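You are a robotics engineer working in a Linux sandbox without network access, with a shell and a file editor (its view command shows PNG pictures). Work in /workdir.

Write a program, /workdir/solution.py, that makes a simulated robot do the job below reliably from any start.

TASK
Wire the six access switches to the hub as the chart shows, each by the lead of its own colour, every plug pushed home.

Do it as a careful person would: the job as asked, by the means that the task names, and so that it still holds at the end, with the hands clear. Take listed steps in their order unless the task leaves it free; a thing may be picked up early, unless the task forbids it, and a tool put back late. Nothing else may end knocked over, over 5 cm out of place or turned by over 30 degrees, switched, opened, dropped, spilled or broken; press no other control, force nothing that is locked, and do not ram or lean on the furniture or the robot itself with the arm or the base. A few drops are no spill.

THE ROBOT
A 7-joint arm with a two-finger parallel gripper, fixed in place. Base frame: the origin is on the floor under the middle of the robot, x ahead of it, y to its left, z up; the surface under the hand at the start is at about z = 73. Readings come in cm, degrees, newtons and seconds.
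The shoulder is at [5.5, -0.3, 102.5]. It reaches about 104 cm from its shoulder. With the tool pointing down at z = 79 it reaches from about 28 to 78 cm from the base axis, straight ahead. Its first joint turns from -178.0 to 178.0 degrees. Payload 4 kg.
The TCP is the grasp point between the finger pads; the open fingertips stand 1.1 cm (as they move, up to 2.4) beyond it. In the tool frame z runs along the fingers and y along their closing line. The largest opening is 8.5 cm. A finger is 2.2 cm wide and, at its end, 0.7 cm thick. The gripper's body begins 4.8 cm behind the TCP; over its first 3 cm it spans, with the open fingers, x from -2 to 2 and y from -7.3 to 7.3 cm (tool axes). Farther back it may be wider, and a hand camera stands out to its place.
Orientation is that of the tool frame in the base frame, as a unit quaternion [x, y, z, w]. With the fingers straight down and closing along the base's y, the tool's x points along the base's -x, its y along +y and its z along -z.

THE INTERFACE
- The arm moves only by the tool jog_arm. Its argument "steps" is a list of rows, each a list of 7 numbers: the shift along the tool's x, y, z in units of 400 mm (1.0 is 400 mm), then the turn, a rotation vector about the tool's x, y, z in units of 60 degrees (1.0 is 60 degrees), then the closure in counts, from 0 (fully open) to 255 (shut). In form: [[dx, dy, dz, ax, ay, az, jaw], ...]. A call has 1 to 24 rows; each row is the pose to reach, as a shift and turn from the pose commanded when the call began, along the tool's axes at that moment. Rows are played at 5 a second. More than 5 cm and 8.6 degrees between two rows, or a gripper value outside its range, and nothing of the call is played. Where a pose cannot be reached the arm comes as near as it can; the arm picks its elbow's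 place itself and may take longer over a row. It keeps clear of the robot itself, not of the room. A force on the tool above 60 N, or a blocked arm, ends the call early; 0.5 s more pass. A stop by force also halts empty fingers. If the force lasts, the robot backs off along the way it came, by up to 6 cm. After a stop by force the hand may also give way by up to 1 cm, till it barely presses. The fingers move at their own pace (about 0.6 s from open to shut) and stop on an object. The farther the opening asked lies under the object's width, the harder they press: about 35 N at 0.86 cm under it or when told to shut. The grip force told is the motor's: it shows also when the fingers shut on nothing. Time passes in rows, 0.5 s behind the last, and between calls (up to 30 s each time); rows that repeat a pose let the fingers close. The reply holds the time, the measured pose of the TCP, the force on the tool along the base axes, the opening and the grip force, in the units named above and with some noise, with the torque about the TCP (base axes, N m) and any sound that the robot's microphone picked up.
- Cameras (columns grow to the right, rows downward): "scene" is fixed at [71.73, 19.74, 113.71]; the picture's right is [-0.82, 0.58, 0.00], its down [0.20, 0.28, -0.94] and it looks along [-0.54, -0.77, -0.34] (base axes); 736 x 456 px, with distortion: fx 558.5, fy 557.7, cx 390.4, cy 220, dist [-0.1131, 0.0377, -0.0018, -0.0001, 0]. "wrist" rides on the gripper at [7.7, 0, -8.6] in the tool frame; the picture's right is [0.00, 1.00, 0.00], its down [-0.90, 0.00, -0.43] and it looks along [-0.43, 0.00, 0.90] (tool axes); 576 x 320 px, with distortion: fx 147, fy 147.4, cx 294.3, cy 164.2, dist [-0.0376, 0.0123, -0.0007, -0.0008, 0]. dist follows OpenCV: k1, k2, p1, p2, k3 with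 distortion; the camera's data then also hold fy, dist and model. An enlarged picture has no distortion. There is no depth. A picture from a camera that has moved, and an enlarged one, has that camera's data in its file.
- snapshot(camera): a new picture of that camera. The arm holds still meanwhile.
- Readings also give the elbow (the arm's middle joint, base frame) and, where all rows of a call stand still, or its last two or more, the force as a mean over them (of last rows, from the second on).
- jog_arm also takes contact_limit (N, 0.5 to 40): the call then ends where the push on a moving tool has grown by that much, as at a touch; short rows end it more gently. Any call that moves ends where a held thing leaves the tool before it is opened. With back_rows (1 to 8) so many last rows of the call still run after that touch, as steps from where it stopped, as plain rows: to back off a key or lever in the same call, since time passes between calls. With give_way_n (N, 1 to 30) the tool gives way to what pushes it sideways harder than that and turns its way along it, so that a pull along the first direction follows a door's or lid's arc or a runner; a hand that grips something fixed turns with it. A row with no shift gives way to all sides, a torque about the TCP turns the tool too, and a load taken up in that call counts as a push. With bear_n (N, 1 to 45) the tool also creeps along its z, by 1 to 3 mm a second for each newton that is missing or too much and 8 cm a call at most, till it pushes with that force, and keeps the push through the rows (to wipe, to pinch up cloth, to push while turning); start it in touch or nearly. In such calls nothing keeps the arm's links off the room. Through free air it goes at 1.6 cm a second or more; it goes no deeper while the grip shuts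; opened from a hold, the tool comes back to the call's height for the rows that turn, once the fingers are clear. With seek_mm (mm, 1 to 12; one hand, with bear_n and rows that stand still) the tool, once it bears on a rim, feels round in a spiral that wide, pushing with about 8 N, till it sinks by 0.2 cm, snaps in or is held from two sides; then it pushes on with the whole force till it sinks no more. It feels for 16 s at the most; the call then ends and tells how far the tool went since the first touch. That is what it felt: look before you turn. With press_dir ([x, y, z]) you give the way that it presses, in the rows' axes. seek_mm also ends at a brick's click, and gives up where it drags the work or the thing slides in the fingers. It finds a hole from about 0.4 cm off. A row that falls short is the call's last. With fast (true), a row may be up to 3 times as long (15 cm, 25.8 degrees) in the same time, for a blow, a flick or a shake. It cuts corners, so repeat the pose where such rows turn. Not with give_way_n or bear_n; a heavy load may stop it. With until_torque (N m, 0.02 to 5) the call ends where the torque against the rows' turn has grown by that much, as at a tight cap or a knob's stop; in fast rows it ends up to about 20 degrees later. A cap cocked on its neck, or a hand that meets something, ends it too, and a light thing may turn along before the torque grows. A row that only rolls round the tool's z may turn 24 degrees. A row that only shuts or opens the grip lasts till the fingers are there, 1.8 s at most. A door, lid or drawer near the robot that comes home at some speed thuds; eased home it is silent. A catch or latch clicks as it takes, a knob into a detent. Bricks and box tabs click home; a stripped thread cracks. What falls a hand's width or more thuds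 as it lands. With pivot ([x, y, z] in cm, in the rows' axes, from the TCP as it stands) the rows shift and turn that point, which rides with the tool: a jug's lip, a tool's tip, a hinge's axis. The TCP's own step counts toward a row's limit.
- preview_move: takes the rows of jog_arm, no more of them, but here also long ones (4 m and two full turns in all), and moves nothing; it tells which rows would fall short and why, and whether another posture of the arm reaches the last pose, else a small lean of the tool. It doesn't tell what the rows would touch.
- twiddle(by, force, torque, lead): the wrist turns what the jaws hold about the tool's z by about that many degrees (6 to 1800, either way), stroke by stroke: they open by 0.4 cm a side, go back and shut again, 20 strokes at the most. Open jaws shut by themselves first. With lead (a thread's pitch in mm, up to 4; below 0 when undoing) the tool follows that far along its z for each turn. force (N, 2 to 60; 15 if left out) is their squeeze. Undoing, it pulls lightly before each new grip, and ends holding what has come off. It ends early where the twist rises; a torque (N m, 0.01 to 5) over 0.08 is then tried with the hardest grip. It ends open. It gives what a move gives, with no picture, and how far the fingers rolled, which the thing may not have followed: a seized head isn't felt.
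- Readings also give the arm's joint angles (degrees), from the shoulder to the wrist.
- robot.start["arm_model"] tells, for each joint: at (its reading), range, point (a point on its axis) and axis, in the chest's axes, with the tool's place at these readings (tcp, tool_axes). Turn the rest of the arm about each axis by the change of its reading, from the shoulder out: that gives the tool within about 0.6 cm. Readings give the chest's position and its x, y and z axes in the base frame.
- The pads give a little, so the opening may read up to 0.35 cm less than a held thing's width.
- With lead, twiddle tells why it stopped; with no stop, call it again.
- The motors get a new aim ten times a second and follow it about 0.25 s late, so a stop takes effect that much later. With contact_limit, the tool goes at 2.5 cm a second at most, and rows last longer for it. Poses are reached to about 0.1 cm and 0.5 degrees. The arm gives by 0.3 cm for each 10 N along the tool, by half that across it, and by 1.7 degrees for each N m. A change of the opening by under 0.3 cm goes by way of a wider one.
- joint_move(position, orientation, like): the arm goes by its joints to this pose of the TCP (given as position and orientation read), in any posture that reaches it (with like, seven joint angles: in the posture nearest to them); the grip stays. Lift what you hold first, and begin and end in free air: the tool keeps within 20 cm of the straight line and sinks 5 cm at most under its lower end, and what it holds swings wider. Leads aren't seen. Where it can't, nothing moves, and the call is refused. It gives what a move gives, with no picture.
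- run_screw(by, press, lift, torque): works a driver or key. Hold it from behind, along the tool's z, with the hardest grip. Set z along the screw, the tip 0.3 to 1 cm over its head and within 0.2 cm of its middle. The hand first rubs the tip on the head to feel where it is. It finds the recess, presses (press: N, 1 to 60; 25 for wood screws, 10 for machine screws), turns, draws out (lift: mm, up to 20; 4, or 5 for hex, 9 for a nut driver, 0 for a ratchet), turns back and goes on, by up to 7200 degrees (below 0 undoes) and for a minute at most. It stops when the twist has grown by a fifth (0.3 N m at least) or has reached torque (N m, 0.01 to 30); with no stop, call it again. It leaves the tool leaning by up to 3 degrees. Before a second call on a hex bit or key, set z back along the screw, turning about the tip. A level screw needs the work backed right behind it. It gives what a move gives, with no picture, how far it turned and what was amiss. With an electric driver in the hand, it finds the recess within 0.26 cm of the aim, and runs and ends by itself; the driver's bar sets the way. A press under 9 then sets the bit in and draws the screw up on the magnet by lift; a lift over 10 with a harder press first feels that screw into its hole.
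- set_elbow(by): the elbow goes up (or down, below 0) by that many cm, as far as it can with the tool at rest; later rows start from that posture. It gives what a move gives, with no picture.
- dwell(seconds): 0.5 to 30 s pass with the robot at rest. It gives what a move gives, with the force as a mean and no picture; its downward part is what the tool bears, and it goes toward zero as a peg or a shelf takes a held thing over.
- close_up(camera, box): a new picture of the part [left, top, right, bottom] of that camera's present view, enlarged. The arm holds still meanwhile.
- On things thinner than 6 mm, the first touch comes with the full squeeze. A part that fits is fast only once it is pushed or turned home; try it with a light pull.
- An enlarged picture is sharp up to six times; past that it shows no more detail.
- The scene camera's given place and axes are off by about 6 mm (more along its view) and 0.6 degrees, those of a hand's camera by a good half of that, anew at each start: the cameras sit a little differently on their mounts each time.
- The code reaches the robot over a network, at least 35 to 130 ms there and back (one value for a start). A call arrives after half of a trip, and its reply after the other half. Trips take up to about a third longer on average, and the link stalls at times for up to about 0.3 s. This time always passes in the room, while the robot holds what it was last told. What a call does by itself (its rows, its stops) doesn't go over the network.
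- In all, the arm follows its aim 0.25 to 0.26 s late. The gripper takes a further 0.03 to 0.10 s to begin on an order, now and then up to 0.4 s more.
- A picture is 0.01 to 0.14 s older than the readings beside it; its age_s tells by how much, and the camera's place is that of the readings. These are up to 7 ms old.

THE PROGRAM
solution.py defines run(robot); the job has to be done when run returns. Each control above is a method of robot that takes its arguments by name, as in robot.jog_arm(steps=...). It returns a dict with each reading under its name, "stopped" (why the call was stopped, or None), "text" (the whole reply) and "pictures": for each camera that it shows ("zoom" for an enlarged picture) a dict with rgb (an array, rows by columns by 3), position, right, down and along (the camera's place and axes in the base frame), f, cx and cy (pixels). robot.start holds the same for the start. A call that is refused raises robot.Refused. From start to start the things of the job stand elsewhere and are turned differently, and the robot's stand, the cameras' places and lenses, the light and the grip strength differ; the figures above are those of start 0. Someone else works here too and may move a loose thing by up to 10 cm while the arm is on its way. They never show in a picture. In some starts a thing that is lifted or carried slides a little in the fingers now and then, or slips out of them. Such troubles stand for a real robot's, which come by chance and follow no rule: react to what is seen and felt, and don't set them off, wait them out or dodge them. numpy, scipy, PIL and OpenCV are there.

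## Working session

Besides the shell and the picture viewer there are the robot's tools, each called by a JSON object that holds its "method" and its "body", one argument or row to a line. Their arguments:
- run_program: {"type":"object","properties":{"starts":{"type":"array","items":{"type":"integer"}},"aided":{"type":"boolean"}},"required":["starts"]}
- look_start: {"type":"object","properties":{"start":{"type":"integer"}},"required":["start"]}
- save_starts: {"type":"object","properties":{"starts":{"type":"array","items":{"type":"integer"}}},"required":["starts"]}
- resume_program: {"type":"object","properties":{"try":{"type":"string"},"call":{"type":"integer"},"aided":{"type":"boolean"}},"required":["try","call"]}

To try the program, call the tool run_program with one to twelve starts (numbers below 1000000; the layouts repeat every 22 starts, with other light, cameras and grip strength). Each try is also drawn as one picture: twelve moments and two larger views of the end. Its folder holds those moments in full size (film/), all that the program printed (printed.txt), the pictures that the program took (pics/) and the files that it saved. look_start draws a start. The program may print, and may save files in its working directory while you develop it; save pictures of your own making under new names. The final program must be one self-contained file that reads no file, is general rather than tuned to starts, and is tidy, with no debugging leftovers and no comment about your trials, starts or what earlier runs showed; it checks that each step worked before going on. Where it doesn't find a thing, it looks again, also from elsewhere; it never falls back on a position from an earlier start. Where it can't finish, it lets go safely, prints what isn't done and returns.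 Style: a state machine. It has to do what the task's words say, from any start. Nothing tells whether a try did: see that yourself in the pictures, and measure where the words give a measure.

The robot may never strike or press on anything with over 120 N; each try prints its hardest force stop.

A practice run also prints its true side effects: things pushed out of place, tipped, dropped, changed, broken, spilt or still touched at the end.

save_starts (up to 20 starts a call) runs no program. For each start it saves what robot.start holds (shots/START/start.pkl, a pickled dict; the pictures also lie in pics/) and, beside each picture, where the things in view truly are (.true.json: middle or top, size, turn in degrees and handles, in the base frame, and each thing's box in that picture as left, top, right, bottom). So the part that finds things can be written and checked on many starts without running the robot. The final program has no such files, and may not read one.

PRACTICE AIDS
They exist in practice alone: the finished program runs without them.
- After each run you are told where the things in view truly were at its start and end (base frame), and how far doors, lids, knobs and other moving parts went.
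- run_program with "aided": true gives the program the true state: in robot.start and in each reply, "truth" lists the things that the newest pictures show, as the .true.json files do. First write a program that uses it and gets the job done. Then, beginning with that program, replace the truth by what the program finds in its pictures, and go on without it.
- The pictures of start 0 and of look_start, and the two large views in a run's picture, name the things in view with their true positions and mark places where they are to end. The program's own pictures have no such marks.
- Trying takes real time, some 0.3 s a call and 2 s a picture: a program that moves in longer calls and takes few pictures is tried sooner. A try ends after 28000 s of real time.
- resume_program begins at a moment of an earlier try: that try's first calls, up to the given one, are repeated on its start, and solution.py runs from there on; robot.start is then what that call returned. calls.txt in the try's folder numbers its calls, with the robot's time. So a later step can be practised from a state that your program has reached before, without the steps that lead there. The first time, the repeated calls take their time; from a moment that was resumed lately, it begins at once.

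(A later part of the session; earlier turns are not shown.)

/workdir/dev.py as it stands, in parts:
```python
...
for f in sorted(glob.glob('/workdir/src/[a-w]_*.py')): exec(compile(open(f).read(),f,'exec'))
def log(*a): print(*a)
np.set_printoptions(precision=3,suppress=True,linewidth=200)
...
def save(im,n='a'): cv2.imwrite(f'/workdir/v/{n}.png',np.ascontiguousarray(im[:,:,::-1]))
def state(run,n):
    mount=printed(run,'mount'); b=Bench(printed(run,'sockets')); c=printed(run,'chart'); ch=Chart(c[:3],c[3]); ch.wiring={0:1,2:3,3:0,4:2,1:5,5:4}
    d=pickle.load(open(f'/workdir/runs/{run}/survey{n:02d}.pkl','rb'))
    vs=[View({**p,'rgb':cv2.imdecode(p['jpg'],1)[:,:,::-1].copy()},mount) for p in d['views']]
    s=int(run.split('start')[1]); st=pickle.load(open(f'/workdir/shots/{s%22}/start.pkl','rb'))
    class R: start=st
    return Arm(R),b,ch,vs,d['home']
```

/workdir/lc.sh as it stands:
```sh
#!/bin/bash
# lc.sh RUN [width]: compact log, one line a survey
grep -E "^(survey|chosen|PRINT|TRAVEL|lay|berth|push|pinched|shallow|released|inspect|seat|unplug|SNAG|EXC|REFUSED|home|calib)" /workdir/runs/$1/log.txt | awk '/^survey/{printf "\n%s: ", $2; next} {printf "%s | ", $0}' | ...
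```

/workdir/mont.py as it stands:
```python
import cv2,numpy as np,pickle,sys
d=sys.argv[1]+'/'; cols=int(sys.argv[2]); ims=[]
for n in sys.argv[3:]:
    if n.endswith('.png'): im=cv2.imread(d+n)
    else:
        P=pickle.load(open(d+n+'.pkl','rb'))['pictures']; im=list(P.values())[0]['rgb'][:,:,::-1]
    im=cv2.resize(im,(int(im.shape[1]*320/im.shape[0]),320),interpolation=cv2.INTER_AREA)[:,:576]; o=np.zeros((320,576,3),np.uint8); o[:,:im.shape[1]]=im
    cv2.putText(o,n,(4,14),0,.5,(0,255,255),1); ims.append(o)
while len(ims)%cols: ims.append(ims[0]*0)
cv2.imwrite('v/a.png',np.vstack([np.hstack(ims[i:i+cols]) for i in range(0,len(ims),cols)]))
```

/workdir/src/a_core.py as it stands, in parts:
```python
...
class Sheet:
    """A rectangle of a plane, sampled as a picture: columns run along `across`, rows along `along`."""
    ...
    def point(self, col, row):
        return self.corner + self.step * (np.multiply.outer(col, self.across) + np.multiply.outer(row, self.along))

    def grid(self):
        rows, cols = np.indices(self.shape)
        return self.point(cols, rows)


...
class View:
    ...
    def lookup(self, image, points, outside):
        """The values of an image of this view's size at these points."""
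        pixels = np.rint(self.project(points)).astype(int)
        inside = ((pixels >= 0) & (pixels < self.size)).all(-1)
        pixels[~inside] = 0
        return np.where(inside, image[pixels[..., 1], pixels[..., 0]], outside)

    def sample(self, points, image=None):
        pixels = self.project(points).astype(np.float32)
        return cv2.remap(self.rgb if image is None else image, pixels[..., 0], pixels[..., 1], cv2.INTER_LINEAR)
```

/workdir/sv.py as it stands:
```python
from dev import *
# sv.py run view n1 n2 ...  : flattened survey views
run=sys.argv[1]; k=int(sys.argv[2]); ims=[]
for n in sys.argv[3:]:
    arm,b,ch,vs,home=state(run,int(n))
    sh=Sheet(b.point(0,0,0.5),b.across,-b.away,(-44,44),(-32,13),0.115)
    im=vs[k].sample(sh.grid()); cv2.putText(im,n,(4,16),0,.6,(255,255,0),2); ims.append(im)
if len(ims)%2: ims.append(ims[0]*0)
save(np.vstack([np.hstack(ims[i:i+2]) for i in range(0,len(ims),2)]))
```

```bash
cd /workdir; grep -h softness runs/022*/log.txt | tr '\n' ' '; ./lc.sh 022_start136 420; ./lc.sh 022_start3 600 | tail -8; ./lc.sh 022_start168 600 | tail -4
```

```text
softness 0.7443517446517944 softness 0.0 softness 2.0 softness 0.32774582505226135 softness 2.0 softness 2.0 softness 0.8723985552787781 softness 1.7006531953811646 softness 0.4543207585811615 softness 0.0 softness 1.7269511222839355 softness 0.7682036757469177 calib 56 0.00 0.02 [6, 6, 6, 6, 6, 5, 3, 4, 3, 4, 4, 3] | 
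1: PICK blue [31.5 12.8 2.4] to 10 cost 0.07 tilt 50 | BL 50 tilt 40 | push -0.08 snap | rel gap -0.05 | 
2: PICK blue [-8.6 17.2 2.5] to 2 cost 3.04 tilt 44 | BL 30 tilt 40 | push -0.05 snap | rel gap -0.07 | 
3: PICK purple [13.5 22.5 2.4] to 11 cost 0.08 tilt 50 | BL 60 tilt 40 | push -0.08 snap | rel gap -0.03 | 
4: PINCH purple [11.5 5.1 3.8] to None cost 3.11 tilt 25 | PRINT purple lead: something is in the fingers' way | 
5: PINCH purple [12.7 4.5 4.4] to None cost 3.42 tilt 25 | pinched 0.27 | lay None over 15.0 | 
6: inspect 45 35 {} | inspect 0 10 {} | inspect 75 35 {} | inspect -30 10 {} | seat 10 0.0 | PRINT blue lead: a plug has come out | rel gap None | 
7: PINCH blue [ 0.9 -11.8 4.1] to None cost 0.16 tilt 25 | pinched 0.28 | lay None over 23.4 | 
8: PINCH blue [ 0.5 -10.1 5.2] to None cost 0.85 tilt 25 | pinched 0.25 | lay None over 24.9 | 
9: PINCH purple [5.7 6.1 3.6] to None cost 1.41 tilt 25 | pinched 0.29 | lay (([12.7, 16.5, 2.8]), 160) over 7.0 | 
10: PICK purple [ 3.5 20.7 2.4] to 4 cost 0.13 tilt 50 | BL 40 tilt 40 | push -0.04 snap | rel gap 0.06 | 
11: PINCH blue [ 0.7 -12.8 3.2] to None cost 3.19 tilt 25 | pinched 0.23 | lay None over 22.0 | 
12: PINCH blue [ 0.2 -10.9 4.5] to None cost 3.45 tilt 25 | pinched 0.23 | lay None over 24.9 | 
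13: PINCH blue [ 0.2 -10.2 5.1] to None cost 3.59 tilt 25 | pinched 0.24 | lay None over 25.0 | 
14: UNPLUG blue [-2. 1.5 6.3] to 2 cost 0.07 tilt 27 | seat 2 1.07 | unplugged 1.07 [-0.2 0.6 -0.5] | lay (([-37. , 26. , 2.8]), -180) over -2.1 | 
15: PINCH blue [-27.9 6. 2.8] to None cost 1.37 tilt 25 | pinched 0.3 | lay (([-1.4, 16. , 2.8]), 0) over 10.1 | 
16: PICK blue [-4.7 18.2 2.4] to 10 cost 0.07 tilt 50 | PRINT blue lead: the plug is not where it was seen | 
17: PICK yellow [-17.8 27.7 2.4] to 8 cost 1.41 tilt 50 | BL -40 tilt 35 | push -0.04 snap | rel gap -0.05 | 
18: PICK yellow [ 6.3 18.8 2.2] to 3 cost 0.74 tilt 57 | BL 20 tilt 34 | push -0.08 snap | rel gap 0.02 | 
19: PICK blue [-4. 18.9 2.4] to 10 cost 0.07 tilt 50 | BL 50 tilt 39 | push 0.54 | push -0.05 snap | rel gap 0.08 | 
20: UNPLUG blue [15. 3.7 5.8] to 10 cost 0.45 tilt 27 | seat 10 1.07 | unplugged 1.07 [ 1.1 0.4 -0.7] | lay (([-37.1, 13.9, 3.1]), -180) over -2.1 | 
21: PINCH green [-16.2 7. 2.6] to None cost 0.52 tilt 25 | pinched 0.27 | lay (([-28.1, 8. , 2.8]), -180) over 1.6 | 
22: PICK green [-32.4 8.5 2.4] to 9 cost 0.07 tilt 50 | BL -60 tilt 40 | push 0.28 | push -0.08 snap | rel gap -0.05 | 
23: PICK green [6.7 8.8 2.2] to 0 cost 0.14 tilt 57 | BL 20 tilt 33 | push -0.04 snap | rel gap 0.04 | 
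24: PICK blue [-22.9 8.2 2.4] to 10 cost 0.6 tilt 50 | BL 50 tilt 37 | push -0.03 snap | rel gap -0.03 | 
25: PICK blue [-0.8 5.4 2.8] to None cost 3.4 tilt 0 | PRINT blue lead: the fingers did not shut on the plug alone | 
26: PINCH blue [1.6 8.9 2.6] to None cost 0.22 tilt 25 | pinched 0.29 | lay (([2.3, 8. , 2.8]), -180) over 17.0 | 
27: PICK blue [-0.6 7.7 2.4] to 2 cost 0.92 tilt 50 | BL 30 tilt 40 | push -0.02 snap | rel gap -0.07 | 
28: PICK red [-21.2 12.4 2.4] to 6 cost 0.07 tilt 50 | BL -40 tilt 41 | push 0.21 | push -0.15 snap | rel gap -0.05 | 
29: PINCH red [-3.5 9.6 2.5] to None cost 1.13 tilt 45 | pinched 0.23 | lay (([-8.4, 17.5, 2.6]), 40) over 3.1 | 
30: PICK red [-3.1 22. 2.2] to 1 cost 0.14 tilt 57 | BL 0 tilt 32 | push 0.01 snap | rel gap 2.77e-17 | 
31: PICK orange [13.8 11.3 2.4] to 7 cost 0.07 tilt 50 | BL 60 tilt 40 | push 0.1 | push -0.31 snap | rel gap 2.77e-17 | 
32: PICK orange [-10.7 12.7 2.4] to 5 cost 0.66 tilt 50 | BL 20 tilt 39 | push -0.03 snap | rel gap None | 
33: inspect 0 25 {8: -0.02, 9: -0.02, 6: -0.02} | inspect 0 25 {0: -0.02, 1: -0.02, 2: 0.0, 3: -0.02, 4: 0.06, 5: 0.02} | inspect 45 35 {10: -0.08, 11: -0.04, 7: -0.06} | home [0, 1, 2, 3, 4, 5, 6, 7, 8, 9, 10, 11] | PRINT All six leads are plugged in. | 

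9: PICK yellow [ 9.9 12.8 2.4] to 3 cost 0.07 tilt 50 | BL 10 tilt 39 | push -0.03 snap | rel gap -0.07 | 
10: PICK blue [29.9 21.1 2.4] to 10 cost 0.07 tilt 50 | BL 40 tilt 39 | push -0.01 snap | rel gap -0.01 | 
11: PICK blue [-10.9 19. 2.4] to 2 cost 0.07 tilt 50 | BL 0 tilt 39 | push 0.53 | push 0.08 snap | rel gap 0.12 | 
12: PICK purple [15.9 22.3 2.4] to 11 cost 0.07 tilt 50 | BL 60 tilt 39 | push -0.03 snap | rel gap 2.77e-17 | 
13: PICK purple [-0.7 14. 2.4] to 4 cost 0.07 tilt 50 | BL 10 tilt 40 | push 0.05 snap | push 0.04 snap | rel gap -0.05 | 
14: inspect 0 35 {8: -0.04, 9: -0.06, 6: -0.02} | inspect 0 35 {0: 0.04, 2: 0.06, 3: 0.06, 4: 0.06, 5: 0.04} | inspect 30 35 {0: 0.04, 2: 0.06, 3: 0.06, 4: 0.06, 5: 0.04} | inspect -30 25 {0: 0.04, 2: 0.06, 3: 0.06, 4: 0.06, 5: 0.04} | inspect -60 35 {0: 0.04, 2: 0.06, 3: 0.06, 4: 0.06, 5: 0.04} | seat 1 1.1 | push -0.03 | push -0.01 | rel gap None | 
15: inspect 0 35 {8: 0.0, 9: -0.02, 6: 0.0} | inspect 0 35 {0: 0.04, 2: 0.08, 3: 0.06, 4: 0.06, 5: 0.06} | inspect 30 35 {0: 0.04, 2: 0.08, 3: 0.06, 4: 0.06, 5: 0.06} | inspect -30 25 {0: 0.04, 2: 0.08, 3: 0.06, 4: 0.06, 5: 0.06} | inspect -60 35 {0: 0.04, 2: 0.08, 3: 0.06, 4: 0.06, 5: 0.06} | inspect 30 35 {10: -0.04, 11: -0.02, 7: 0.0} | home [0, 1, 2, 3, 4, 5, 6, 7, 8, 9, 10, 11] | PRINT All six leads are plugged in. | PRINT The plug in hub socket 2 is not seen to be home. | 

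20: PICK yellow [ 7.7 17.4 2.4] to 3 cost 0.07 tilt 50 | BL 10 tilt 40 | push -0.03 snap | rel gap None | 
21: inspect 0 35 {8: -0.02, 9: 0.0, 6: -0.02} | inspect 0 35 {0: 0.02, 3: 0.04, 4: 0.06, 5: 0.02} | inspect 30 35 {0: 0.02, 3: 0.04, 4: 0.06, 5: 0.02} | inspect -30 25 {0: 0.02, 3: 0.04, 4: 0.06, 5: 0.02} | inspect -60 35 {0: 0.02, 3: 0.04, 4: 0.06, 5: 0.02, 1: -0.04} | seat 2 1.09 | push -0.01 | push -0.15 | rel gap None | 
22: inspect 0 35 {8: 0.02, 9: 0.02, 6: 0.02} | inspect 0 35 {0: 0.0, 3: 0.02, 4: 0.06, 5: 0.0} | inspect 30 35 {0: 0.0, 3: 0.02, 4: 0.06, 5: 0.0} | inspect -30 25 {0: 0.0, 3: 0.02, 4: 0.06, 5: 0.0, 1: 0.1} | inspect -60 35 {0: 0.0, 3: 0.02, 4: 0.06, 5: 0.0, 1: 0.1} | inspect 30 35 {10: 0.04, 11: 0.06, 7: 0.02} | home [0, 1, 2, 3, 4, 5, 6, 7, 8, 9, 10, 11] | PRINT All six leads are plugged in. | PRINT The plug in hub socket 3 is not seen to be home. | 
```

```bash
cd /workdir && grep -n -i "force" runs/022_start136/calls.txt | head; sed -n '/^survey 3$/,/^survey 7$/p' runs/022_start136/log.txt | cut -c1-170 | grep -v "^  rank\|^hold\|^dab"; python3 sv.py 022_start136 1 3 4 5 6 7 14 19 20
```

```text
survey 3
STATE CHOOSE t=222.1 real=291
  move purple 0.0 PICK (array([15.4, 22.8,  0.6]), 10, 0) (2.5, 0.08, -2.3)
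chosen PICK purple [13.5 22.5  2.4] to 11 cost 0.08 tilt 50
STATE PICK t=222.1 real=291
look 8 2 [-44.  74.   9.  35.  45.  67. -96.]
refit [-0.03 -0.07 -0.08] z 0.47 pitch -1.0 yaw -1.5 fit 0.96
regrasp (0.11, 2.5, 50)
down [ 0.07  0.06 -0.01] w 2.48 2.5 [-1.1 -1.1  1.2] False
STATE CARRY t=248.7 real=315
berth lean 60 tilt 40 cost 1.01 [-70.  68.  -0.  46.  41.  75.  70.]
STATE INSERT t=264.4 real=349
push -0.08 [ 0.02 -0.02] [0.28 3.76 9.54] heard: snap
STATE RELEASE t=272.0 real=367
released [0.1 0.5 0.1] None gap -0.03999999999999998
STATE SURVEY t=285.1 real=383
survey 4
STATE CHOOSE t=297.6 real=404
  move purple 0 PICK (array([-3.7, 11.7,  0.6]), 158, 0) None
  move purple 2.5 PICK (array([-3.7, 11.7,  0.6]), 158, 0) None
  move purple 3 PINCH False (2.2, 3.11, 13.5)
chosen PINCH purple [11.5  5.1  3.8] to None cost 3.11 tilt 25
STATE PINCH t=297.6 real=407
down [ 0.02 -0.08  0.76] w 2.19 2.2 [-1.5 -0.1 -0.4] True
PRINT purple lead: something is in the fingers' way
STATE SURVEY t=320.5 real=430
survey 5
STATE CHOOSE t=335.1 real=453
  move purple 0 PICK (array([-3.7, 11.7,  0.6]), 157, 0) None
  move purple 2.5 PICK (array([-3.7, 11.7,  0.6]), 157, 0) None
  move purple 3 PINCH False (2.2, 3.42, 15.0)
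chosen PINCH purple [12.7  4.5  4.4] to None cost 3.42 tilt 25
STATE PINCH t=335.1 real=455
down [0.09 0.01 0.04] w 2.19 2.2 [ 0.1  0.  -0.3] False
pinched 0.27
STATE PUT_DOWN t=356.8 real=479
lay None over 15.0
STATE SURVEY t=360.4 real=487
survey 6
STATE CHOOSE t=374.8 real=524
STATE INSPECT t=374.8 real=524
inspect 45 35 {}
inspect 0 10 {}
inspect 75 35 {}
inspect -30 10 {}
STATE SEAT t=391.2 real=546
seat 10 0.0
PRINT blue lead: a plug has come out
STATE RELEASE t=401.9 real=552
released [ 0.4 -0.1  0.4] None gap None
STATE SURVEY t=413.6 real=562
survey 7
softness 0.8542947769165039
softness 0.8542947769165039
softness 0.8542947769165039
softness 0.8542947769165039
softness 0.8542947769165039
softness 0.8542947769165039
softness 0.8542947769165039
softness 0.8542947769165039
```

View /workdir/v/a.png

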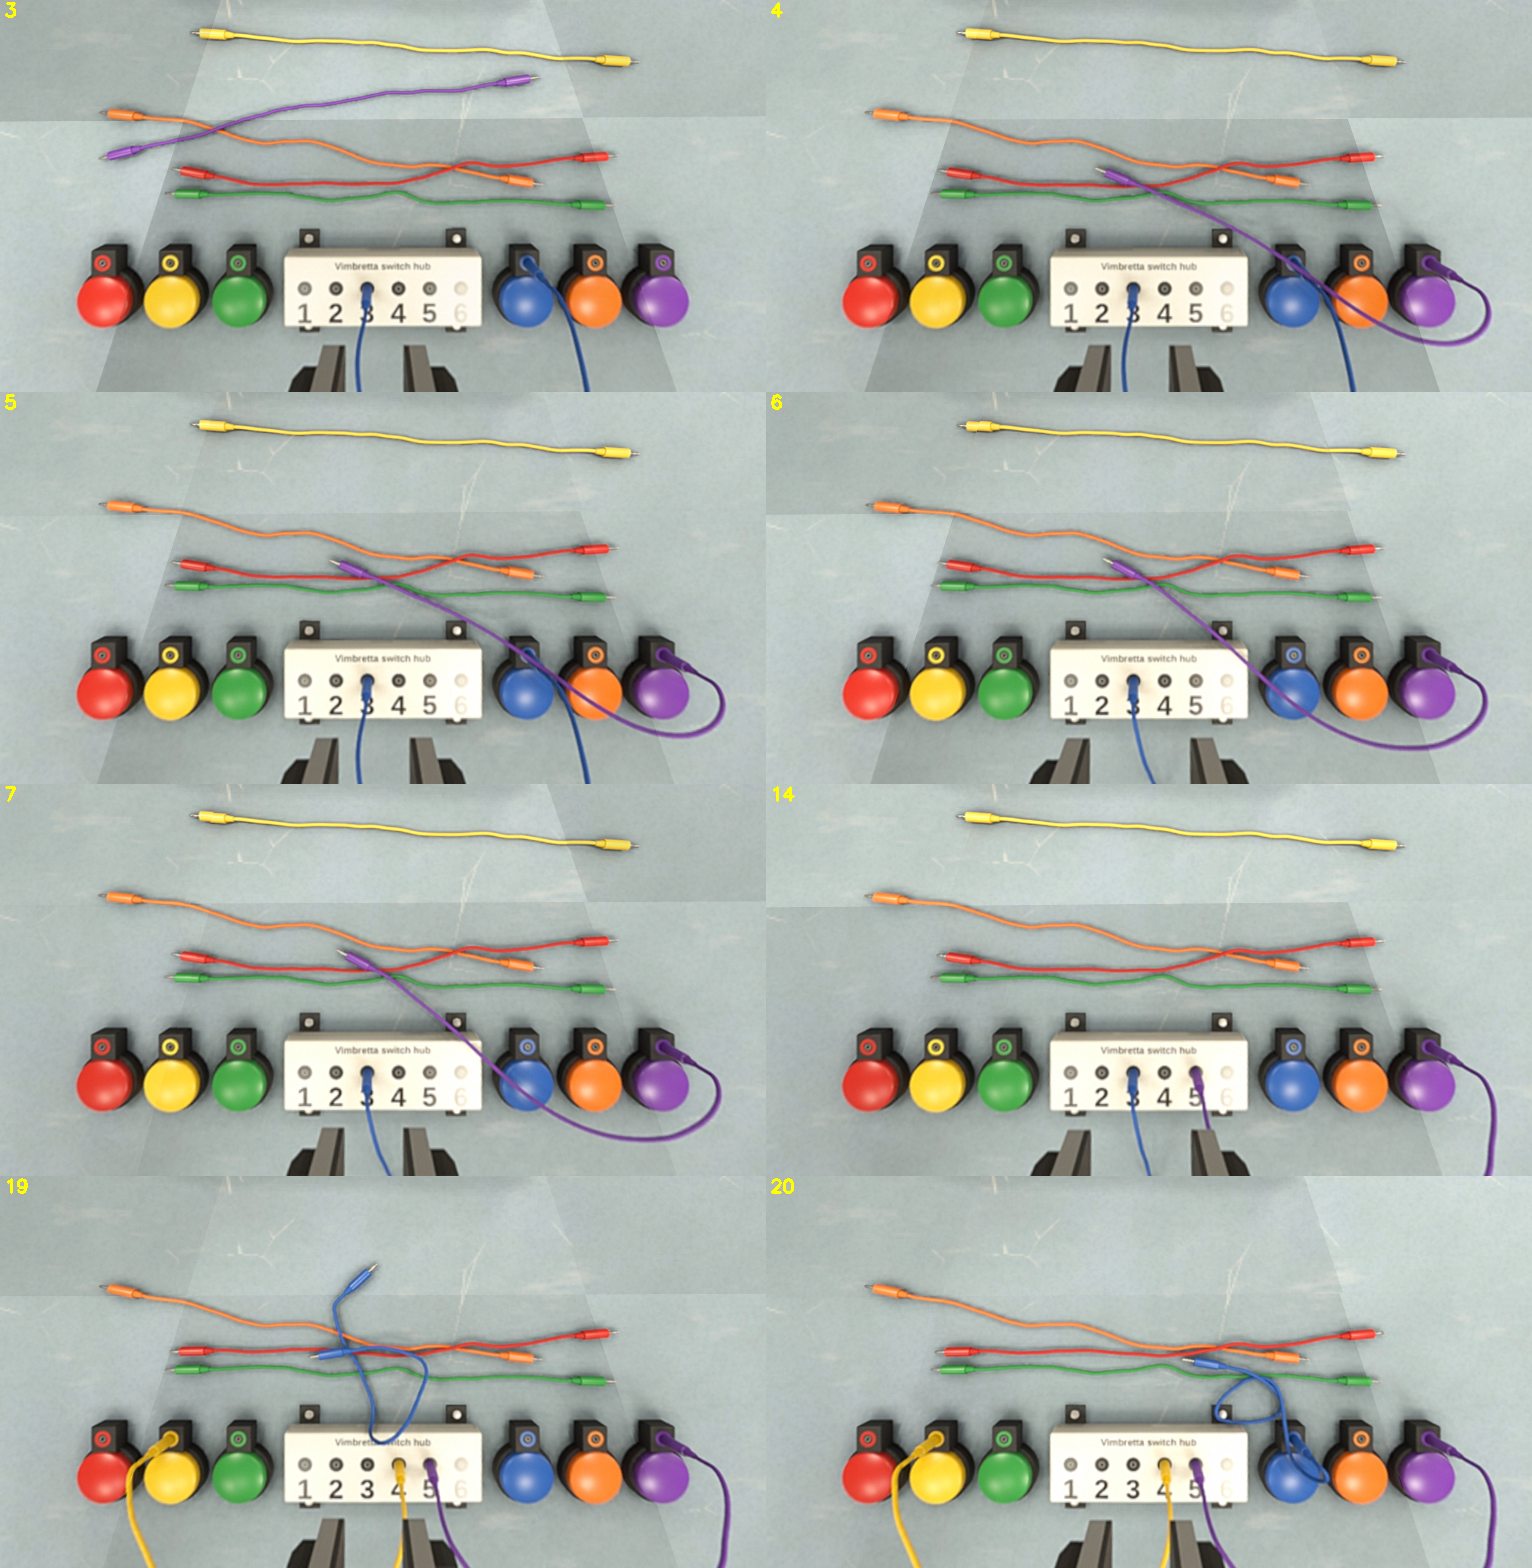

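```bash
cd /workdir && cat at.py; sed -n '300,303p' runs/022_start136/calls.txt | cut -c1-250; grep -n -i "stop" runs/022_start136/calls.txt | cut -c1-200 | head -20; ls runs/022_start136 | head -80 | tr '\n' ' '
```

```text
import sys,glob,os
def timed(run):
    times=[float(l.split()[1]) for l in open(f'/workdir/runs/{run}/calls.txt') if l.split()[3] in('close_up','snapshot')]
    files=sorted(glob.glob(f'/workdir/runs/{run}/pics/*.png'),key=lambda f:int(os.path.basename(f).split('_')[0]))[2:]
    return list(zip(times,files))
if __name__=='__main__':
    # at.py RUN cols t0-t1 [t0-t1 ...]: the program's pictures taken in these spans of robot time
    run=sys.argv[1]; cols=int(sys.argv[2]); names=[]
    for span in sys.argv[3:]:
        a,b=map(float,span.split('-'))
        names+=['pics/'+os.path.basename(f) for t,f in timed(run) if a<=t<=b]
    print(names); os.system(f'python3 mont.py runs/{run} {cols} '+' '.join(names))
300 366.3 s close_up
301 366.3 s close_up
302 366.4 s close_up
303 366.4 s close_up
calls.txt f01_released.png f02_released.png f03_released.png f05_laid.png f06_released.png f07_laid.png f08_laid.png f09_laid.png f10_released.png f11_laid.png f12_laid.png f13_laid.png f14_laid.png f15_laid.png f17_released.png f18_released.png f19_released.png f20_laid.png f21_laid.png f22_released.png f23_released.png f24_released.png f26_laid.png f27_released.png f28_released.png f29_laid.png f30_released.png f31_released.png f32_released.png film film.png log.txt pics printed.txt solution.py survey01.pkl survey02.pkl survey03.pkl survey04.pkl survey05.pkl survey06.pkl survey07.pkl survey08.pkl survey09.pkl survey10.pkl survey11.pkl survey12.pkl survey13.pkl survey14.pkl survey15.pkl survey16.pkl survey17.pkl survey18.pkl survey19.pkl survey20.pkl survey21.pkl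 survey22.pkl survey23.pkl survey24.pkl survey25.pkl survey26.pkl survey27.pkl survey28.pkl survey29.pkl survey30.pkl survey31.pkl survey32.pkl survey33.pkl 
```

```bash
cd /workdir && awk '$2>333 && $2<366' runs/022_start136/calls.txt | tr '\n' ';'; echo; python3 mont.py runs/022_start136 2 f03_released.png f05_laid.png f07_laid.png f14_laid.png; grep -n "TRAVEL\|SNAG\|POSTURE\|True$" runs/022_*/log.txt | cut -c1-220
```

```text
277 335.1 s joint_move;278 335.2 s close_up;279 335.2 s close_up;280 335.3 s close_up;281 335.3 s close_up;282 340.0 s jog_arm;283 342.2 s joint_move;284 344.3 s joint_move;285 346.5 s joint_move;286 348.6 s joint_move;287 349.7 s joint_move;288 350.8 s jog_arm;289 351.8 s jog_arm;290 352.6 s jog_arm;291 354.1 s jog_arm;292 355.3 s jog_arm;293 356.8 s jog_arm;294 358.6 s jog_arm;295 360.4 s jog_arm;296 360.4 s close_up;297 361.5 s joint_move;298 363.9 s joint_move;
runs/022_start100/log.txt:39:down [-0.06 -0.08  0.07] w 2.49 2.5 [-0.5 -0.1  0.1] True
runs/022_start100/log.txt:65:down [-0.1  -0.02  0.07] w 2.54 2.5 [ 0.  -0.5  0.2] True
runs/022_start100/log.txt:148:down [-0.03 -0.03  0.11] w 1.27 1.3 [-0.3 -0.3  0.5] True
runs/022_start100/log.txt:345:down [-0.01 -0.12 -0.03] w 3.67 3.7 [0.4 0.2 0.2] True
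runs/022_start106/log.txt:82:down [-0.07  0.02  0.01] w 2.53 2.5 [ 0.  -0.3  0.7] True
runs/022_start106/log.txt:106:down [ 0.15  0.05 -0.02] w 2.58 2.5 [ 0.2 -0.6  0.2] True
runs/022_start106/log.txt:109:TRAVEL FAILED 4 None [ 41.7  -18.55  87.59] [ 41.853 -19.039  87.756] [ 39.31  -16.872  82.713] [ 9.2 45.7 13.2 96.7 32.8 72.6 52.8] [ 9.014 46.28  14.333 95.214 31.504 72.826 53.188] [-4.8 
runs/022_start106/log.txt:254:down [0.08 0.04 0.01] w 2.5 2.5 [ 1.2 -1.1 -0.1] True
runs/022_start106/log.txt:338:POSTURE [-43.  11. -33. 120. -16.  50.  58.] [-48. -13. -26. 124. -13.  56.  28.]
runs/022_start106/log.txt:392:down [ 0.06 -0.    1.07] w 2.17 2.2 [ 0.7 -0.6 -0.3] True
runs/022_start106/log.txt:403:down [ 0.06 -0.02  1.07] w 2.17 2.2 [0.1 0.4 0. ] True
runs/022_start106/log.txt:414:down [ 0.06 -0.08  1.13] w 2.17 2.2 [ 0.9 -0.3  0.1] True
runs/022_start106/log.txt:425:down [-0.05 -0.04  0.03] w 2.17 2.2 [-0.1 -0.2  0.3] True
runs/022_start106/log.txt:444:POSTURE [-46.  12. -24. 114. -10.  56.  60.] [-48. -13. -26. 124. -13.  56.  28.]
runs/022_start106/log.txt:459:POSTURE [-45.  10. -27. 117. -10.  52.  56.] [-48. -13. -26. 124. -13.  56.  28.]
runs/022_start106/log.txt:468:down [-0.03  0.1   0.04] w 2.26 2.2 [-0.8  1.   0.7] True
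runs/022_start106/log.txt:474:POSTURE [-37.   7. -22. 120. -17.  50.  57.] [-48. -13. -26. 124. -13.  56.  28.]
runs/022_start106/log.txt:567:down [ 0.08 -0.03  0.  ] w 2.95 3.0 [ 0.6 -0.4  0.2] True
runs/022_start106/log.txt:587:down [ 0.1  -0.03  0.78] w 2.23 2.2 [ 0.8  0.1 -0.1] True
runs/022_start106/log.txt:591:POSTURE [-37.   5. -18. 122. -17.  50.  58.] [-48. -13. -26. 124. -13.  56.  28.]
runs/022_start106/log.txt:600:down [ 0.01 -0.11  1.27] w 2.23 2.2 [-0.5  0.   0.1] True
runs/022_start106/log.txt:604:POSTURE [-40.   5. -21. 121. -16.  50.  56.] [-48. -13. -26. 124. -13.  56.  28.]
runs/022_start106/log.txt:613:down [ 0.07 -0.04  1.3 ] w 2.23 2.2 [ 0.4  0.  -0.6] True
runs/022_start106/log.txt:617:POSTURE [-41.   4. -21. 121. -16.  49.  54.] [-48. -13. -26. 124. -13.  56.  28.]
runs/022_start106/log.txt:626:down [-0.01 -0.06  1.11] w 2.23 2.2 [ 0.1 -0.1  0.1] True
runs/022_start106/log.txt:630:POSTURE [-42.   5. -22. 121. -16.  49.  54.] [-48. -13. -26. 124. -13.  56.  28.]
runs/022_start106/log.txt:639:down [ 0.01 -0.    1.3 ] w 2.23 2.2 [ 0.3  0.4 -1.1] True
runs/022_start106/log.txt:643:POSTURE [-43.  12. -23. 120. -18.  45.  62.] [-48. -13. -26. 124. -13.  56.  28.]
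runs/022_start106/log.txt:652:down [-0.05 -0.04  1.36] w 2.23 2.2 [ 0.6 -0.4 -0.4] True
runs/022_start106/log.txt:656:POSTURE [-40.   3. -15. 124. -23.  47.  54.] [-48. -13. -26. 124. -13.  56.  28.]
runs/022_start106/log.txt:665:down [-0.04 -0.04  0.27] w 2.23 2.2 [-0.5 -0.7  0.6] True
runs/022_start106/log.txt:669:POSTURE [-40.   3. -13. 125. -24.  46.  56.] [-48. -13. -26. 124. -13.  56.  28.]
runs/022_start106/log.txt:684:POSTURE [-46.   6. -18. 124. -20.  46.  59.] [-48. -13. -26. 124. -13.  56.  28.]
runs/022_start106/log.txt:693:down [-0.11 -0.07  0.03] w 2.22 2.2 [ 0.1 -0.2  1.5] True
runs/022_start106/log.txt:698:POSTURE [-42.   8. -20. 121. -17.  48.  56.] [-48. -13. -26. 124. -13.  56.  28.]
runs/022_start106/log.txt:713:POSTURE [-41.   4. -18. 123. -18.  49.  59.] [-48. -13. -26. 124. -13.  56.  28.]
runs/022_start106/log.txt:722:down [ 0.15 -0.07  1.21] w 2.15 2.2 [-0.4 -0.3  0.4] True
runs/022_start106/log.txt:726:POSTURE [-43.  12. -30. 114.  -4.  57.  61.] [-48. -13. -26. 124. -13.  56.  28.]
runs/022_start106/log.txt:741:POSTURE [-46.   6. -17. 124. -20.  46.  59.] [-48. -13. -26. 124. -13.  56.  28.]
runs/022_start106/log.txt:750:down [-0.15 -0.04  0.59] w 2.22 2.2 [-1.5  1.   0.5] True
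runs/022_start106/log.txt:765:TRAVEL FAILED 8 None [43.78 -2.92 88.48] [43.967 -2.349 88.612] [43.343 -1.941 78.767] [-30.8  22.2  -7.9 120.8 -35.   40.5  94.5] [-30.299  21.946  -8.49  120.734 -34.966  40.467  93.859] [
runs/022_start106/log.txt:780:POSTURE [-42.   5. -20. 123. -17.  48.  58.] [-48. -13. -26. 124. -13.  56.  28.]
runs/022_start106/log.txt:784:TRAVEL FAILED 3 stopped in row 1: the force on the tool changed by as much as was asked; the commanded pose now lies on the row's line, as far along as the tool got [44.87 -6.62 92.06] [44.1
runs/022_start106/log.txt:813:POSTURE [-42.   5. -19. 125. -19.  48.  61.] [-48. -13. -26. 124. -13.  56.  28.]
runs/022_start106/log.txt:895:down [ 0.03 -0.08  0.61] w 2.26 2.2 [-0.2 -0.2  0.1] True
runs/022_start106/log.txt:899:POSTURE [-42.   6. -22. 122. -18.  47.  55.] [-48. -13. -26. 124. -13.  56.  28.]
runs/022_start106/log.txt:914:POSTURE [-40.   5. -19. 125. -20.  47.  60.] [-48. -13. -26. 124. -13.  56.  28.]
runs/022_start106/log.txt:929:POSTURE [-42.   6. -18. 124. -19.  48.  61.] [-48. -13. -26. 124. -13.  56.  28.]
runs/022_start106/log.txt:938:down [0.02 0.02 1.06] w 2.2 2.2 [ 0.4  0.  -0.9] True
runs/022_start106/log.txt:942:POSTURE [-44.   9. -26. 117. -10.  54.  58.] [-48. -13. -26. 124. -13.  56.  28.]
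runs/022_start106/log.txt:997:POSTURE [-41.   5. -18. 125. -20.  47.  60.] [-48. -13. -26. 124. -13.  56.  28.]
runs/022_start106/log.txt:1009:POSTURE [-50.  17. -32. 109. -10.  61.  58.] [-48. -13. -26. 124. -13.  56.  28.]
runs/022_start106/log.txt:1024:POSTURE [-56.  20. -47. 118.  15.  45.  34.] [-48. -13. -26. 124. -13.  56.  28.]
runs/022_start106/log.txt:1039:POSTURE [-41.   6. -17. 124. -19.  48.  61.] [-48. -13. -26. 124. -13.  56.  28.]
runs/022_start106/log.txt:1054:POSTURE [-48.   6. -21. 124. -20.  46.  58.] [-48. -13. -26. 124. -13.  56.  28.]
runs/022_start106/log.txt:1063:down [-0.09 -0.01  1.01] w 2.23 2.2 [ 0.5 -0.1 -0.6] True
runs/022_start106/log.txt:1067:POSTURE [-43.  12. -25. 112.  -8.  58.  62.] [-48. -13. -26. 124. -13.  56.  28.]
runs/022_start106/log.txt:1076:down [ 0.04 -0.04  1.22] w 2.23 2.2 [ 0.1 -0.5  0.4] True
runs/022_start106/log.txt:1080:POSTURE [-46.  14. -29. 111.  -5.  59.  61.] [-48. -13. -26. 124. -13.  56.  28.]
runs/022_start106/log.txt:1089:down [ 0.19 -0.02  1.26] w 2.23 2.2 [-0.1  0.5 -0.8] True
runs/022_start106/log.txt:1093:POSTURE [-45.  14. -28. 112.  -5.  58.  60.] [-48. -13. -26. 124. -13.  56.  28.]
runs/022_start106/log.txt:1102:down [-0.09  0.08  1.03] w 2.23 2.2 [-0.1 -0.1  0.2] True
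runs/022_start106/log.txt:1106:POSTURE [-43.  14. -23. 112.  -8.  58.  62.] [-48. -13. -26. 124. -13.  56.  28.]
runs/022_start136/log.txt:59:down [-0.08 -0.08  0.01] w 1.65 1.6 [-0.8 -0.7  1.4] True
runs/022_start136/log.txt:106:down [ 0.02 -0.08  0.76] w 2.19 2.2 [-1.5 -0.1 -0.4] True
runs/022_start143/log.txt:56:down [0.12 0.01 0.07] w 1.3 1.3 [0.2 0.3 0.4] True
runs/022_start149/log.txt:35:down [-0.11 -0.    0.07] w 2.58 2.5 [-0.4 -0.3  0.5] True
runs/022_start149/log.txt:104:down [ 0.18 -0.08  0.05] w 2.49 2.5 [-0.2  0.3  0. ] True
runs/022_start149/log.txt:128:down [0.07 0.01 0.06] w 1.63 1.6 [ 0.8 -1.6  0.6] True
runs/022_start149/log.txt:205:down [ 0.17 -0.04  0.06] w 2.52 2.5 [-0.9  0.2  0. ] True
runs/022_start159/log.txt:52:down [ 0.09 -0.04 -0.03] w 2.48 2.5 [-1.1  0.  -0.3] True
runs/022_start159/log.txt:434:down [-0.06  0.04 -0.03] w 2.48 2.5 [-0.1  0.6  1.8] True
runs/022_start16/log.txt:59:down [ 0.02 -0.04  0.03] w 1.63 1.6 [ 0.2 -0.4  0.8] True
runs/022_start168/log.txt:86:down [-0.05  0.09  0.01] w 2.46 2.5 [ 0.  -0.1 -0.2] True
runs/022_start168/log.txt:361:down [0.08 0.03 0.  ] w 2.49 2.5 [-0.3 -0.1  0. ] True
runs/022_start173/log.txt:58:down [ 0.02 -0.    0.06] w 1.63 1.6 [-0.7  0.2  0. ] True
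runs/022_start173/log.txt:138:down [-0.03 -0.07  0.05] w 2.25 2.2 [-0.5  0.5  0.4] True
runs/022_start173/log.txt:321:down [ 0.11 -0.06  0.04] w 2.42 2.5 [0.1 0.1 0.1] True
runs/022_start173/log.txt:361:down [ 0.04 -0.16  0.05] w 2.45 2.5 [ 0.8  1.1 -0.2] True
runs/022_start3/log.txt:136:down [-0.03  0.01  0.04] w 2.52 2.5 [0.8 1.4 0.4] True
runs/022_start37/log.txt:572:POSTURE [-58.   1.  13. 142.  73. -21. -26.] [-72.   2.  -2. 142.  73. -20. -26.]
runs/022_start8/log.txt:57:down [ 0.08 -0.    0.05] w 2.15 2.2 [0.  0.5 0.2] True
```

View /workdir/v/a.png

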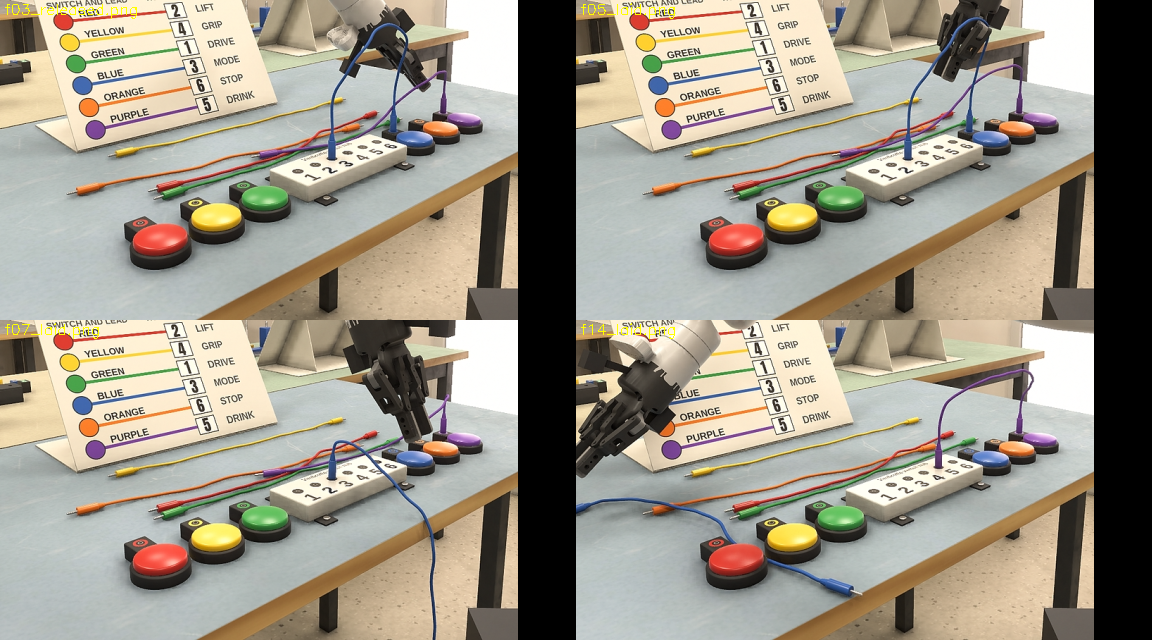

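```bash
cd /workdir && ./lc.sh 022_start106 200 | sed -E 's/something is in the fingers. way/INWAY/; s/PRINT //; s/ to None//; s/ cost//' | head -62; tail -2 runs/022_start106/log.txt | cut -c1-200
```

```text
calib 54 0.00 0.02 [6, 6, 7, 7, 6, 5, 3, 3, 3, 3, 3, 2] | 
1: PICK orange [13.7 12.2 2.4] to 7 0.07 tilt 50 | BL 30 tilt 39 | push 0.02 snap | rel gap -0.03 | 
2: PICK orange [-10.7 9.4 2.5] to 5 2.54 tilt 44 | BL 0 tilt 34 | push -0.08 snap | rel gap None | 
3: PICK red [-33.3 16.9 2.4] to 6 0.07 tilt 50 | BL 0 tilt 39 | push 0.02 snap | rel gap -0.01 | 
4: PICK red [ 2.4 14.1 2.4] to 1 0.07 tilt 50 | TRAVEL FAILED 4 None | BL 0 tilt 40 | BL 0 tilt 40 | push 0.05 snap | push -0.0 snap | rel gap None | 
5: PICK purple [20.1 21.1 2.4] to 11 0.07 tilt 50 | BL 40 tilt 39 | push -0.03 snap | rel gap -0.05 | 
6: PICK purple [-2.1 16.2 2.6] to 4 2.34 tilt 54 | purple lead: there is no room for the fingers | 
7: PINCH purple [ 1.2 15.2 2.6] 0.18 tilt 25 | pinched 0.29 | lay (([ 3.5, 12.7, 2.8]), 160) over 0.4 | 
8: PICK purple [-1. 14.9 2.4] to 4 0.07 tilt 50 | BL 0 tilt 39 | push 0.17 | push 0.0 snap | rel gap -0.07 | 
9: PICK blue [28.4 24.8 2.4] to 10 0.07 tilt 50 | BL 10 tilt 39 | push -0.08 snap | rel gap -0.03 | 
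10: PICK blue [-13.9 18.2 2.4] to 2 0.07 tilt 50 | BL -10 tilt 40 | push 0.08 snap | push -0.07 snap | rel gap None | 
11: PICK green [-19.1 6.9 2.4] to 9 0.71 tilt 50 | BL -10 tilt 39 | push 0.02 snap | rel gap 2.77e-17 | 
12: PICK green [18.4 9.2 2.4] to 0 0.92 tilt 50 | green lead: the fingers did not shut on the plug alone | 
13: PICK green [20. 9.5 2.4] to 0 0.77 tilt 50 | BL 0 tilt 39 | push 0.11 snap | push -0.03 snap | rel gap 0.06 | 
14: PICK yellow [-18.3 25.7 2.4] to 8 0.67 tilt 50 | BL 0 tilt 40 | push 0.1 snap | push 0.04 snap | rel gap -0.03 | 
15: UNPLUG yellow [-23.5 4.2 5.5] to 8 0.0 tilt 33 | seat 8 1.06 | unplugged 1.06 [ 0.6 -0.2 0.3] | lay (([-37. , 13.9, 2.6]), -180) over -2.1 | REFUSED it found no way there; nothing moved | 
16: PICK yellow [-37.4 13.2 2.4] to 8 0.07 tilt 50 | BL 0 tilt 35 | push 0.58 | push 0.4 | BL 0 tilt 42 | push 0.09 snap | push -0.07 snap | rel gap -0.03 | 
17: UNPLUG yellow [-23.5 4.2 5.5] to 8 0.0 tilt 33 | seat 8 1.09 | unplugged 1.09 [ 0. -0.3 0.2] | lay (([37.2, 14. , 2.8]), 0) over -2.2 | 
18: PINCH yellow [ 6.4 16.4 2.6] 0.17 tilt 25 | yellow lead: INWAY | 
19: PINCH yellow [ 7.7 16.7 2.6] 0.5 tilt 25 | yellow lead: INWAY | 
20: PINCH yellow [ 9.5 16.3 2.6] 0.83 tilt 25 | yellow lead: INWAY | 
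21: PINCH yellow [10.6 15.9 2.6] 1.2 tilt 25 | pinched 0.28 | lay (([ 5.1, 14. , 2.8]), -180) over 7.8 | 
22: PINCH yellow [ 6.2 13.9 5.4] 0.59 tilt 25 | pinched 0.31 | lay (([-6.7, 14. , 2.8]), -180) over 8.0 | REFUSED it found no way there; nothing moved | 
23: PINCH yellow [-6.5 13.9 5.7] 0.75 tilt 25 | pinched 0.24 | lay (([-16.2, 14. , 2.8]), -180) over 7.5 | REFUSED it found no way there; nothing moved | 
24: PINCH yellow [-16.9 14.9 3.5] 0.26 tilt 25 | pinched 0.29 | lay (([-29. , 14. , 2.8]), -180) over 6.7 | REFUSED it found no way there; nothing moved | 
25: PICK yellow [-21.3 16.7 2.8] to 8 0.0 tilt 48 | yellow lead: the plug is not where it was seen | 
26: PICK yellow [-21.4 16.6 2.8] to 8 0.0 tilt 49 | yellow lead: the plug is not where it was seen | 
27: PICK yellow [-21.4 16.7 2.7] to 8 0.0 tilt 50 | yellow lead: the plug is not where it was seen | 
28: PICK yellow [-21.4 16.7 2.8] to 8 0.0 tilt 49 | yellow lead: the plug is not where it was seen | 
29: PICK yellow [-21.3 16.7 2.8] to 8 0.0 tilt 48 | yellow lead: the plug is not where it was seen | 
30: PICK yellow [-21.4 16.6 2.7] to 8 0.0 tilt 50 | yellow lead: the plug is not where it was seen | 
31: PICK yellow [-21.3 16.6 2.9] to 8 0.0 tilt 47 | yellow lead: the plug is not where it was seen | 
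32: PICK yellow [-5.4 13.3 2.5] to 3 1.86 tilt 44 | BL 0 tilt 44 | push 0.05 snap | push -0.0 snap | rel gap None | 
33: PINCH yellow [-22.3 11.2 5.3] 0.27 tilt 25 | yellow lead: INWAY | REFUSED it found no way there; nothing moved | 
34: PINCH yellow [-21.8 12.6 6.3] 0.29 tilt 25 | yellow lead: INWAY | REFUSED it found no way there; nothing moved | 
35: PINCH yellow [-19.9 12.5 6.7] 0.82 tilt 25 | yellow lead: INWAY | REFUSED it found no way there; nothing moved | 
36: PINCH yellow [-18.9 13.6 7.1] 1.47 tilt 25 | yellow lead: INWAY | REFUSED it found no way there; nothing moved | 
37: PINCH yellow [-17.4 14.1 7.2] 1.63 tilt 25 | yellow lead: INWAY | REFUSED it found no way there; nothing moved | 
38: PINCH yellow [-16.2 13.9 6.9] 1.82 tilt 25 | yellow lead: INWAY | REFUSED it found no way there; nothing moved | 
39: PINCH yellow [-15. 12.8 6.7] 2.16 tilt 25 | yellow lead: INWAY | REFUSED it found no way there; nothing moved | 
40: PINCH yellow [-14.1 12. 6.6] 2.38 tilt 25 | pinched 0.29 | lay (([-9.1, 9.5, 2.8]), 140) over 16.2 | REFUSED it found no way there; nothing moved | 
41: PINCH yellow [-15. 14. 3.] 0.58 tilt 25 | pinched 0.01 | yellow lead: the fingers missed the cable | REFUSED it found no way there; nothing moved | 
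42: PINCH yellow [-16.3 16.6 4.4] 0.25 tilt 25 | pinched 0.23 | lay (([-17.8, 9.6, 2.8]), 160) over 9.6 | REFUSED it found no way there; nothing moved | 
43: PINCH yellow [-18.2 11.6 2.6] 0.72 tilt 25 | yellow lead: INWAY | REFUSED it found no way there; nothing moved | 
44: PINCH yellow [-13.5 10.4 7.1] 2.22 tilt 25 | pinched 0.27 | lay (([-8.7, 9.2, 2.8]), 140) over 16.7 | REFUSED it found no way there; nothing moved | 
45: PINCH yellow [-15. 12.4 3.1] 0.64 tilt 25 | yellow lead: INWAY | 
46: PINCH yellow [-16.4 11.4 6.3] 0.37 tilt 25 | pinched 0.28 | lay (([-20.1, 8.4, 2.8]), 160) over 7.2 | TRAVEL FAILED 8 None | 
47: PINCH yellow [-17.3 9.6 3.8] 0.59 tilt 25 | pinched 0.0 | yellow lead: the fingers missed the cable | REFUSED it found no way there; nothing moved | 
48: TRAVEL FAILED 3 row 1: LIMIT | inspect -30 35 {} | inspect 30 35 {} | inspect -60 35 {9: -0.04} | PINCH yellow [-17.7 7.8 12. ] 0.36 tilt 25 | pinched 0.01 | yellow lead: the fi
49: PINCH yellow [-26.5 3.9 3.6] 1.42 tilt 25 | pinched 0.27 | lay (([-18.6, 7.8, 2.8]), 160) over 8.9 | REFUSED it found no way there; nothing moved | 
50: inspect 0 35 {} | inspect -30 35 {} | inspect 30 35 {} | inspect -60 35 {} | seat 6 0.0 | red lead: a plug has come out | rel gap 1.20 | 
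51: PINCH red [-23.5 7.5 6. ] 2.19 tilt 25 | pinched 0.24 | lay (([-23.7, 7.5, 2.8]), -20) over 11.8 | 
52: PINCH red [-25.1 8.4 3.1] 0.63 tilt 0 | pinched 0.24 | lay (([-22.8, 7.2, 2.5]), 160) over 11.7 | 
53: PICK red [-25.8 9.6 2.4] to 6 0.07 tilt 50 | BL 0 tilt 39 | push 0.03 snap | rel gap -0.05 | 
54: PICK yellow [-19.8 11.5 4.5] 0.0 tilt 0 | yellow lead: the plug is not where it was seen | 
55: PINCH yellow [-20.5 14. 3.6] 0.21 tilt 25 | yellow lead: INWAY | REFUSED it found no way there; nothing moved | 
56: PINCH yellow [-19.4 13.5 4.4] 0.52 tilt 25 | pinched 0.29 | lay (([-21.7, 9. , 2.8]), 160) over 5.6 | REFUSED it found no way there; nothing moved | 
57: PINCH yellow [-16.8 12.6 3.2] 1.63 tilt 25 | pinched 0.23 | lay (([-17.4, 9.4, 2.8]), 160) over 10.1 | REFUSED it found no way there; nothing moved | 
58: PINCH yellow [-16.8 11.9 4.7] 1.08 tilt 25 | yellow lead: INWAY | REFUSED it found no way there; nothing moved | 
59: PICK yellow [-20.1 12.8 3.2] to 8 0.0 tilt 40 | yellow lead: the plug is not where it was seen | 
60: PICK yellow [-20.6 14.7 3. ] to 8 0.0 tilt 49 | yellow lead: the plug is not where it was seen | 
61: PICK yellow [-20. 17.5 3.6] to 8 0.0 tilt 42 | yellow lead: the plug is not where it was seen | 
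REFUSED it found no way there; nothing moved
POSTURE [-43.  14. -23. 112.  -8.  58.  62.] [-48. -13. -26. 124. -13.  56.  28.]
```

```bash
cd /workdir && sed -i 's/^def log(\*a): print(\*a)/def log(*a):\n    if a[0]!="softness": print(*a)/' dev.py && cat > lab.py <<'E'
# lab.py RUN view n1 n2 ...: survey picture and its labels, flattened
from dev import *
pal=np.array([[255,0,0],[255,128,0],[255,255,0],[0,200,0],[0,0,255],[160,0,255],[0,0,0]],np.uint8)
rows=[]
run=sys.argv[1]
for spec in sys.argv[2:]:
    n,k=map(int,spec.split(':'))
    arm,b,ch,vs,home=state(run,n); v=vs[k]
    g=Sheet(b.point(0,0),b.across,-b.away,(-46,46),(-32,8),0.125).grid()
    a=v.sample(g); l=pal[v.lookup(v.labels,g,-1)]
    im=np.hstack([a,l]); cv2.putText(im,spec,(3,14),0,0.5,(255,255,0),1); rows.append(im)
save(np.vstack(rows))
E
python3 lab.py 022_start106 15:1 18:1 25:1 33:1
```

```text
(no output)
```

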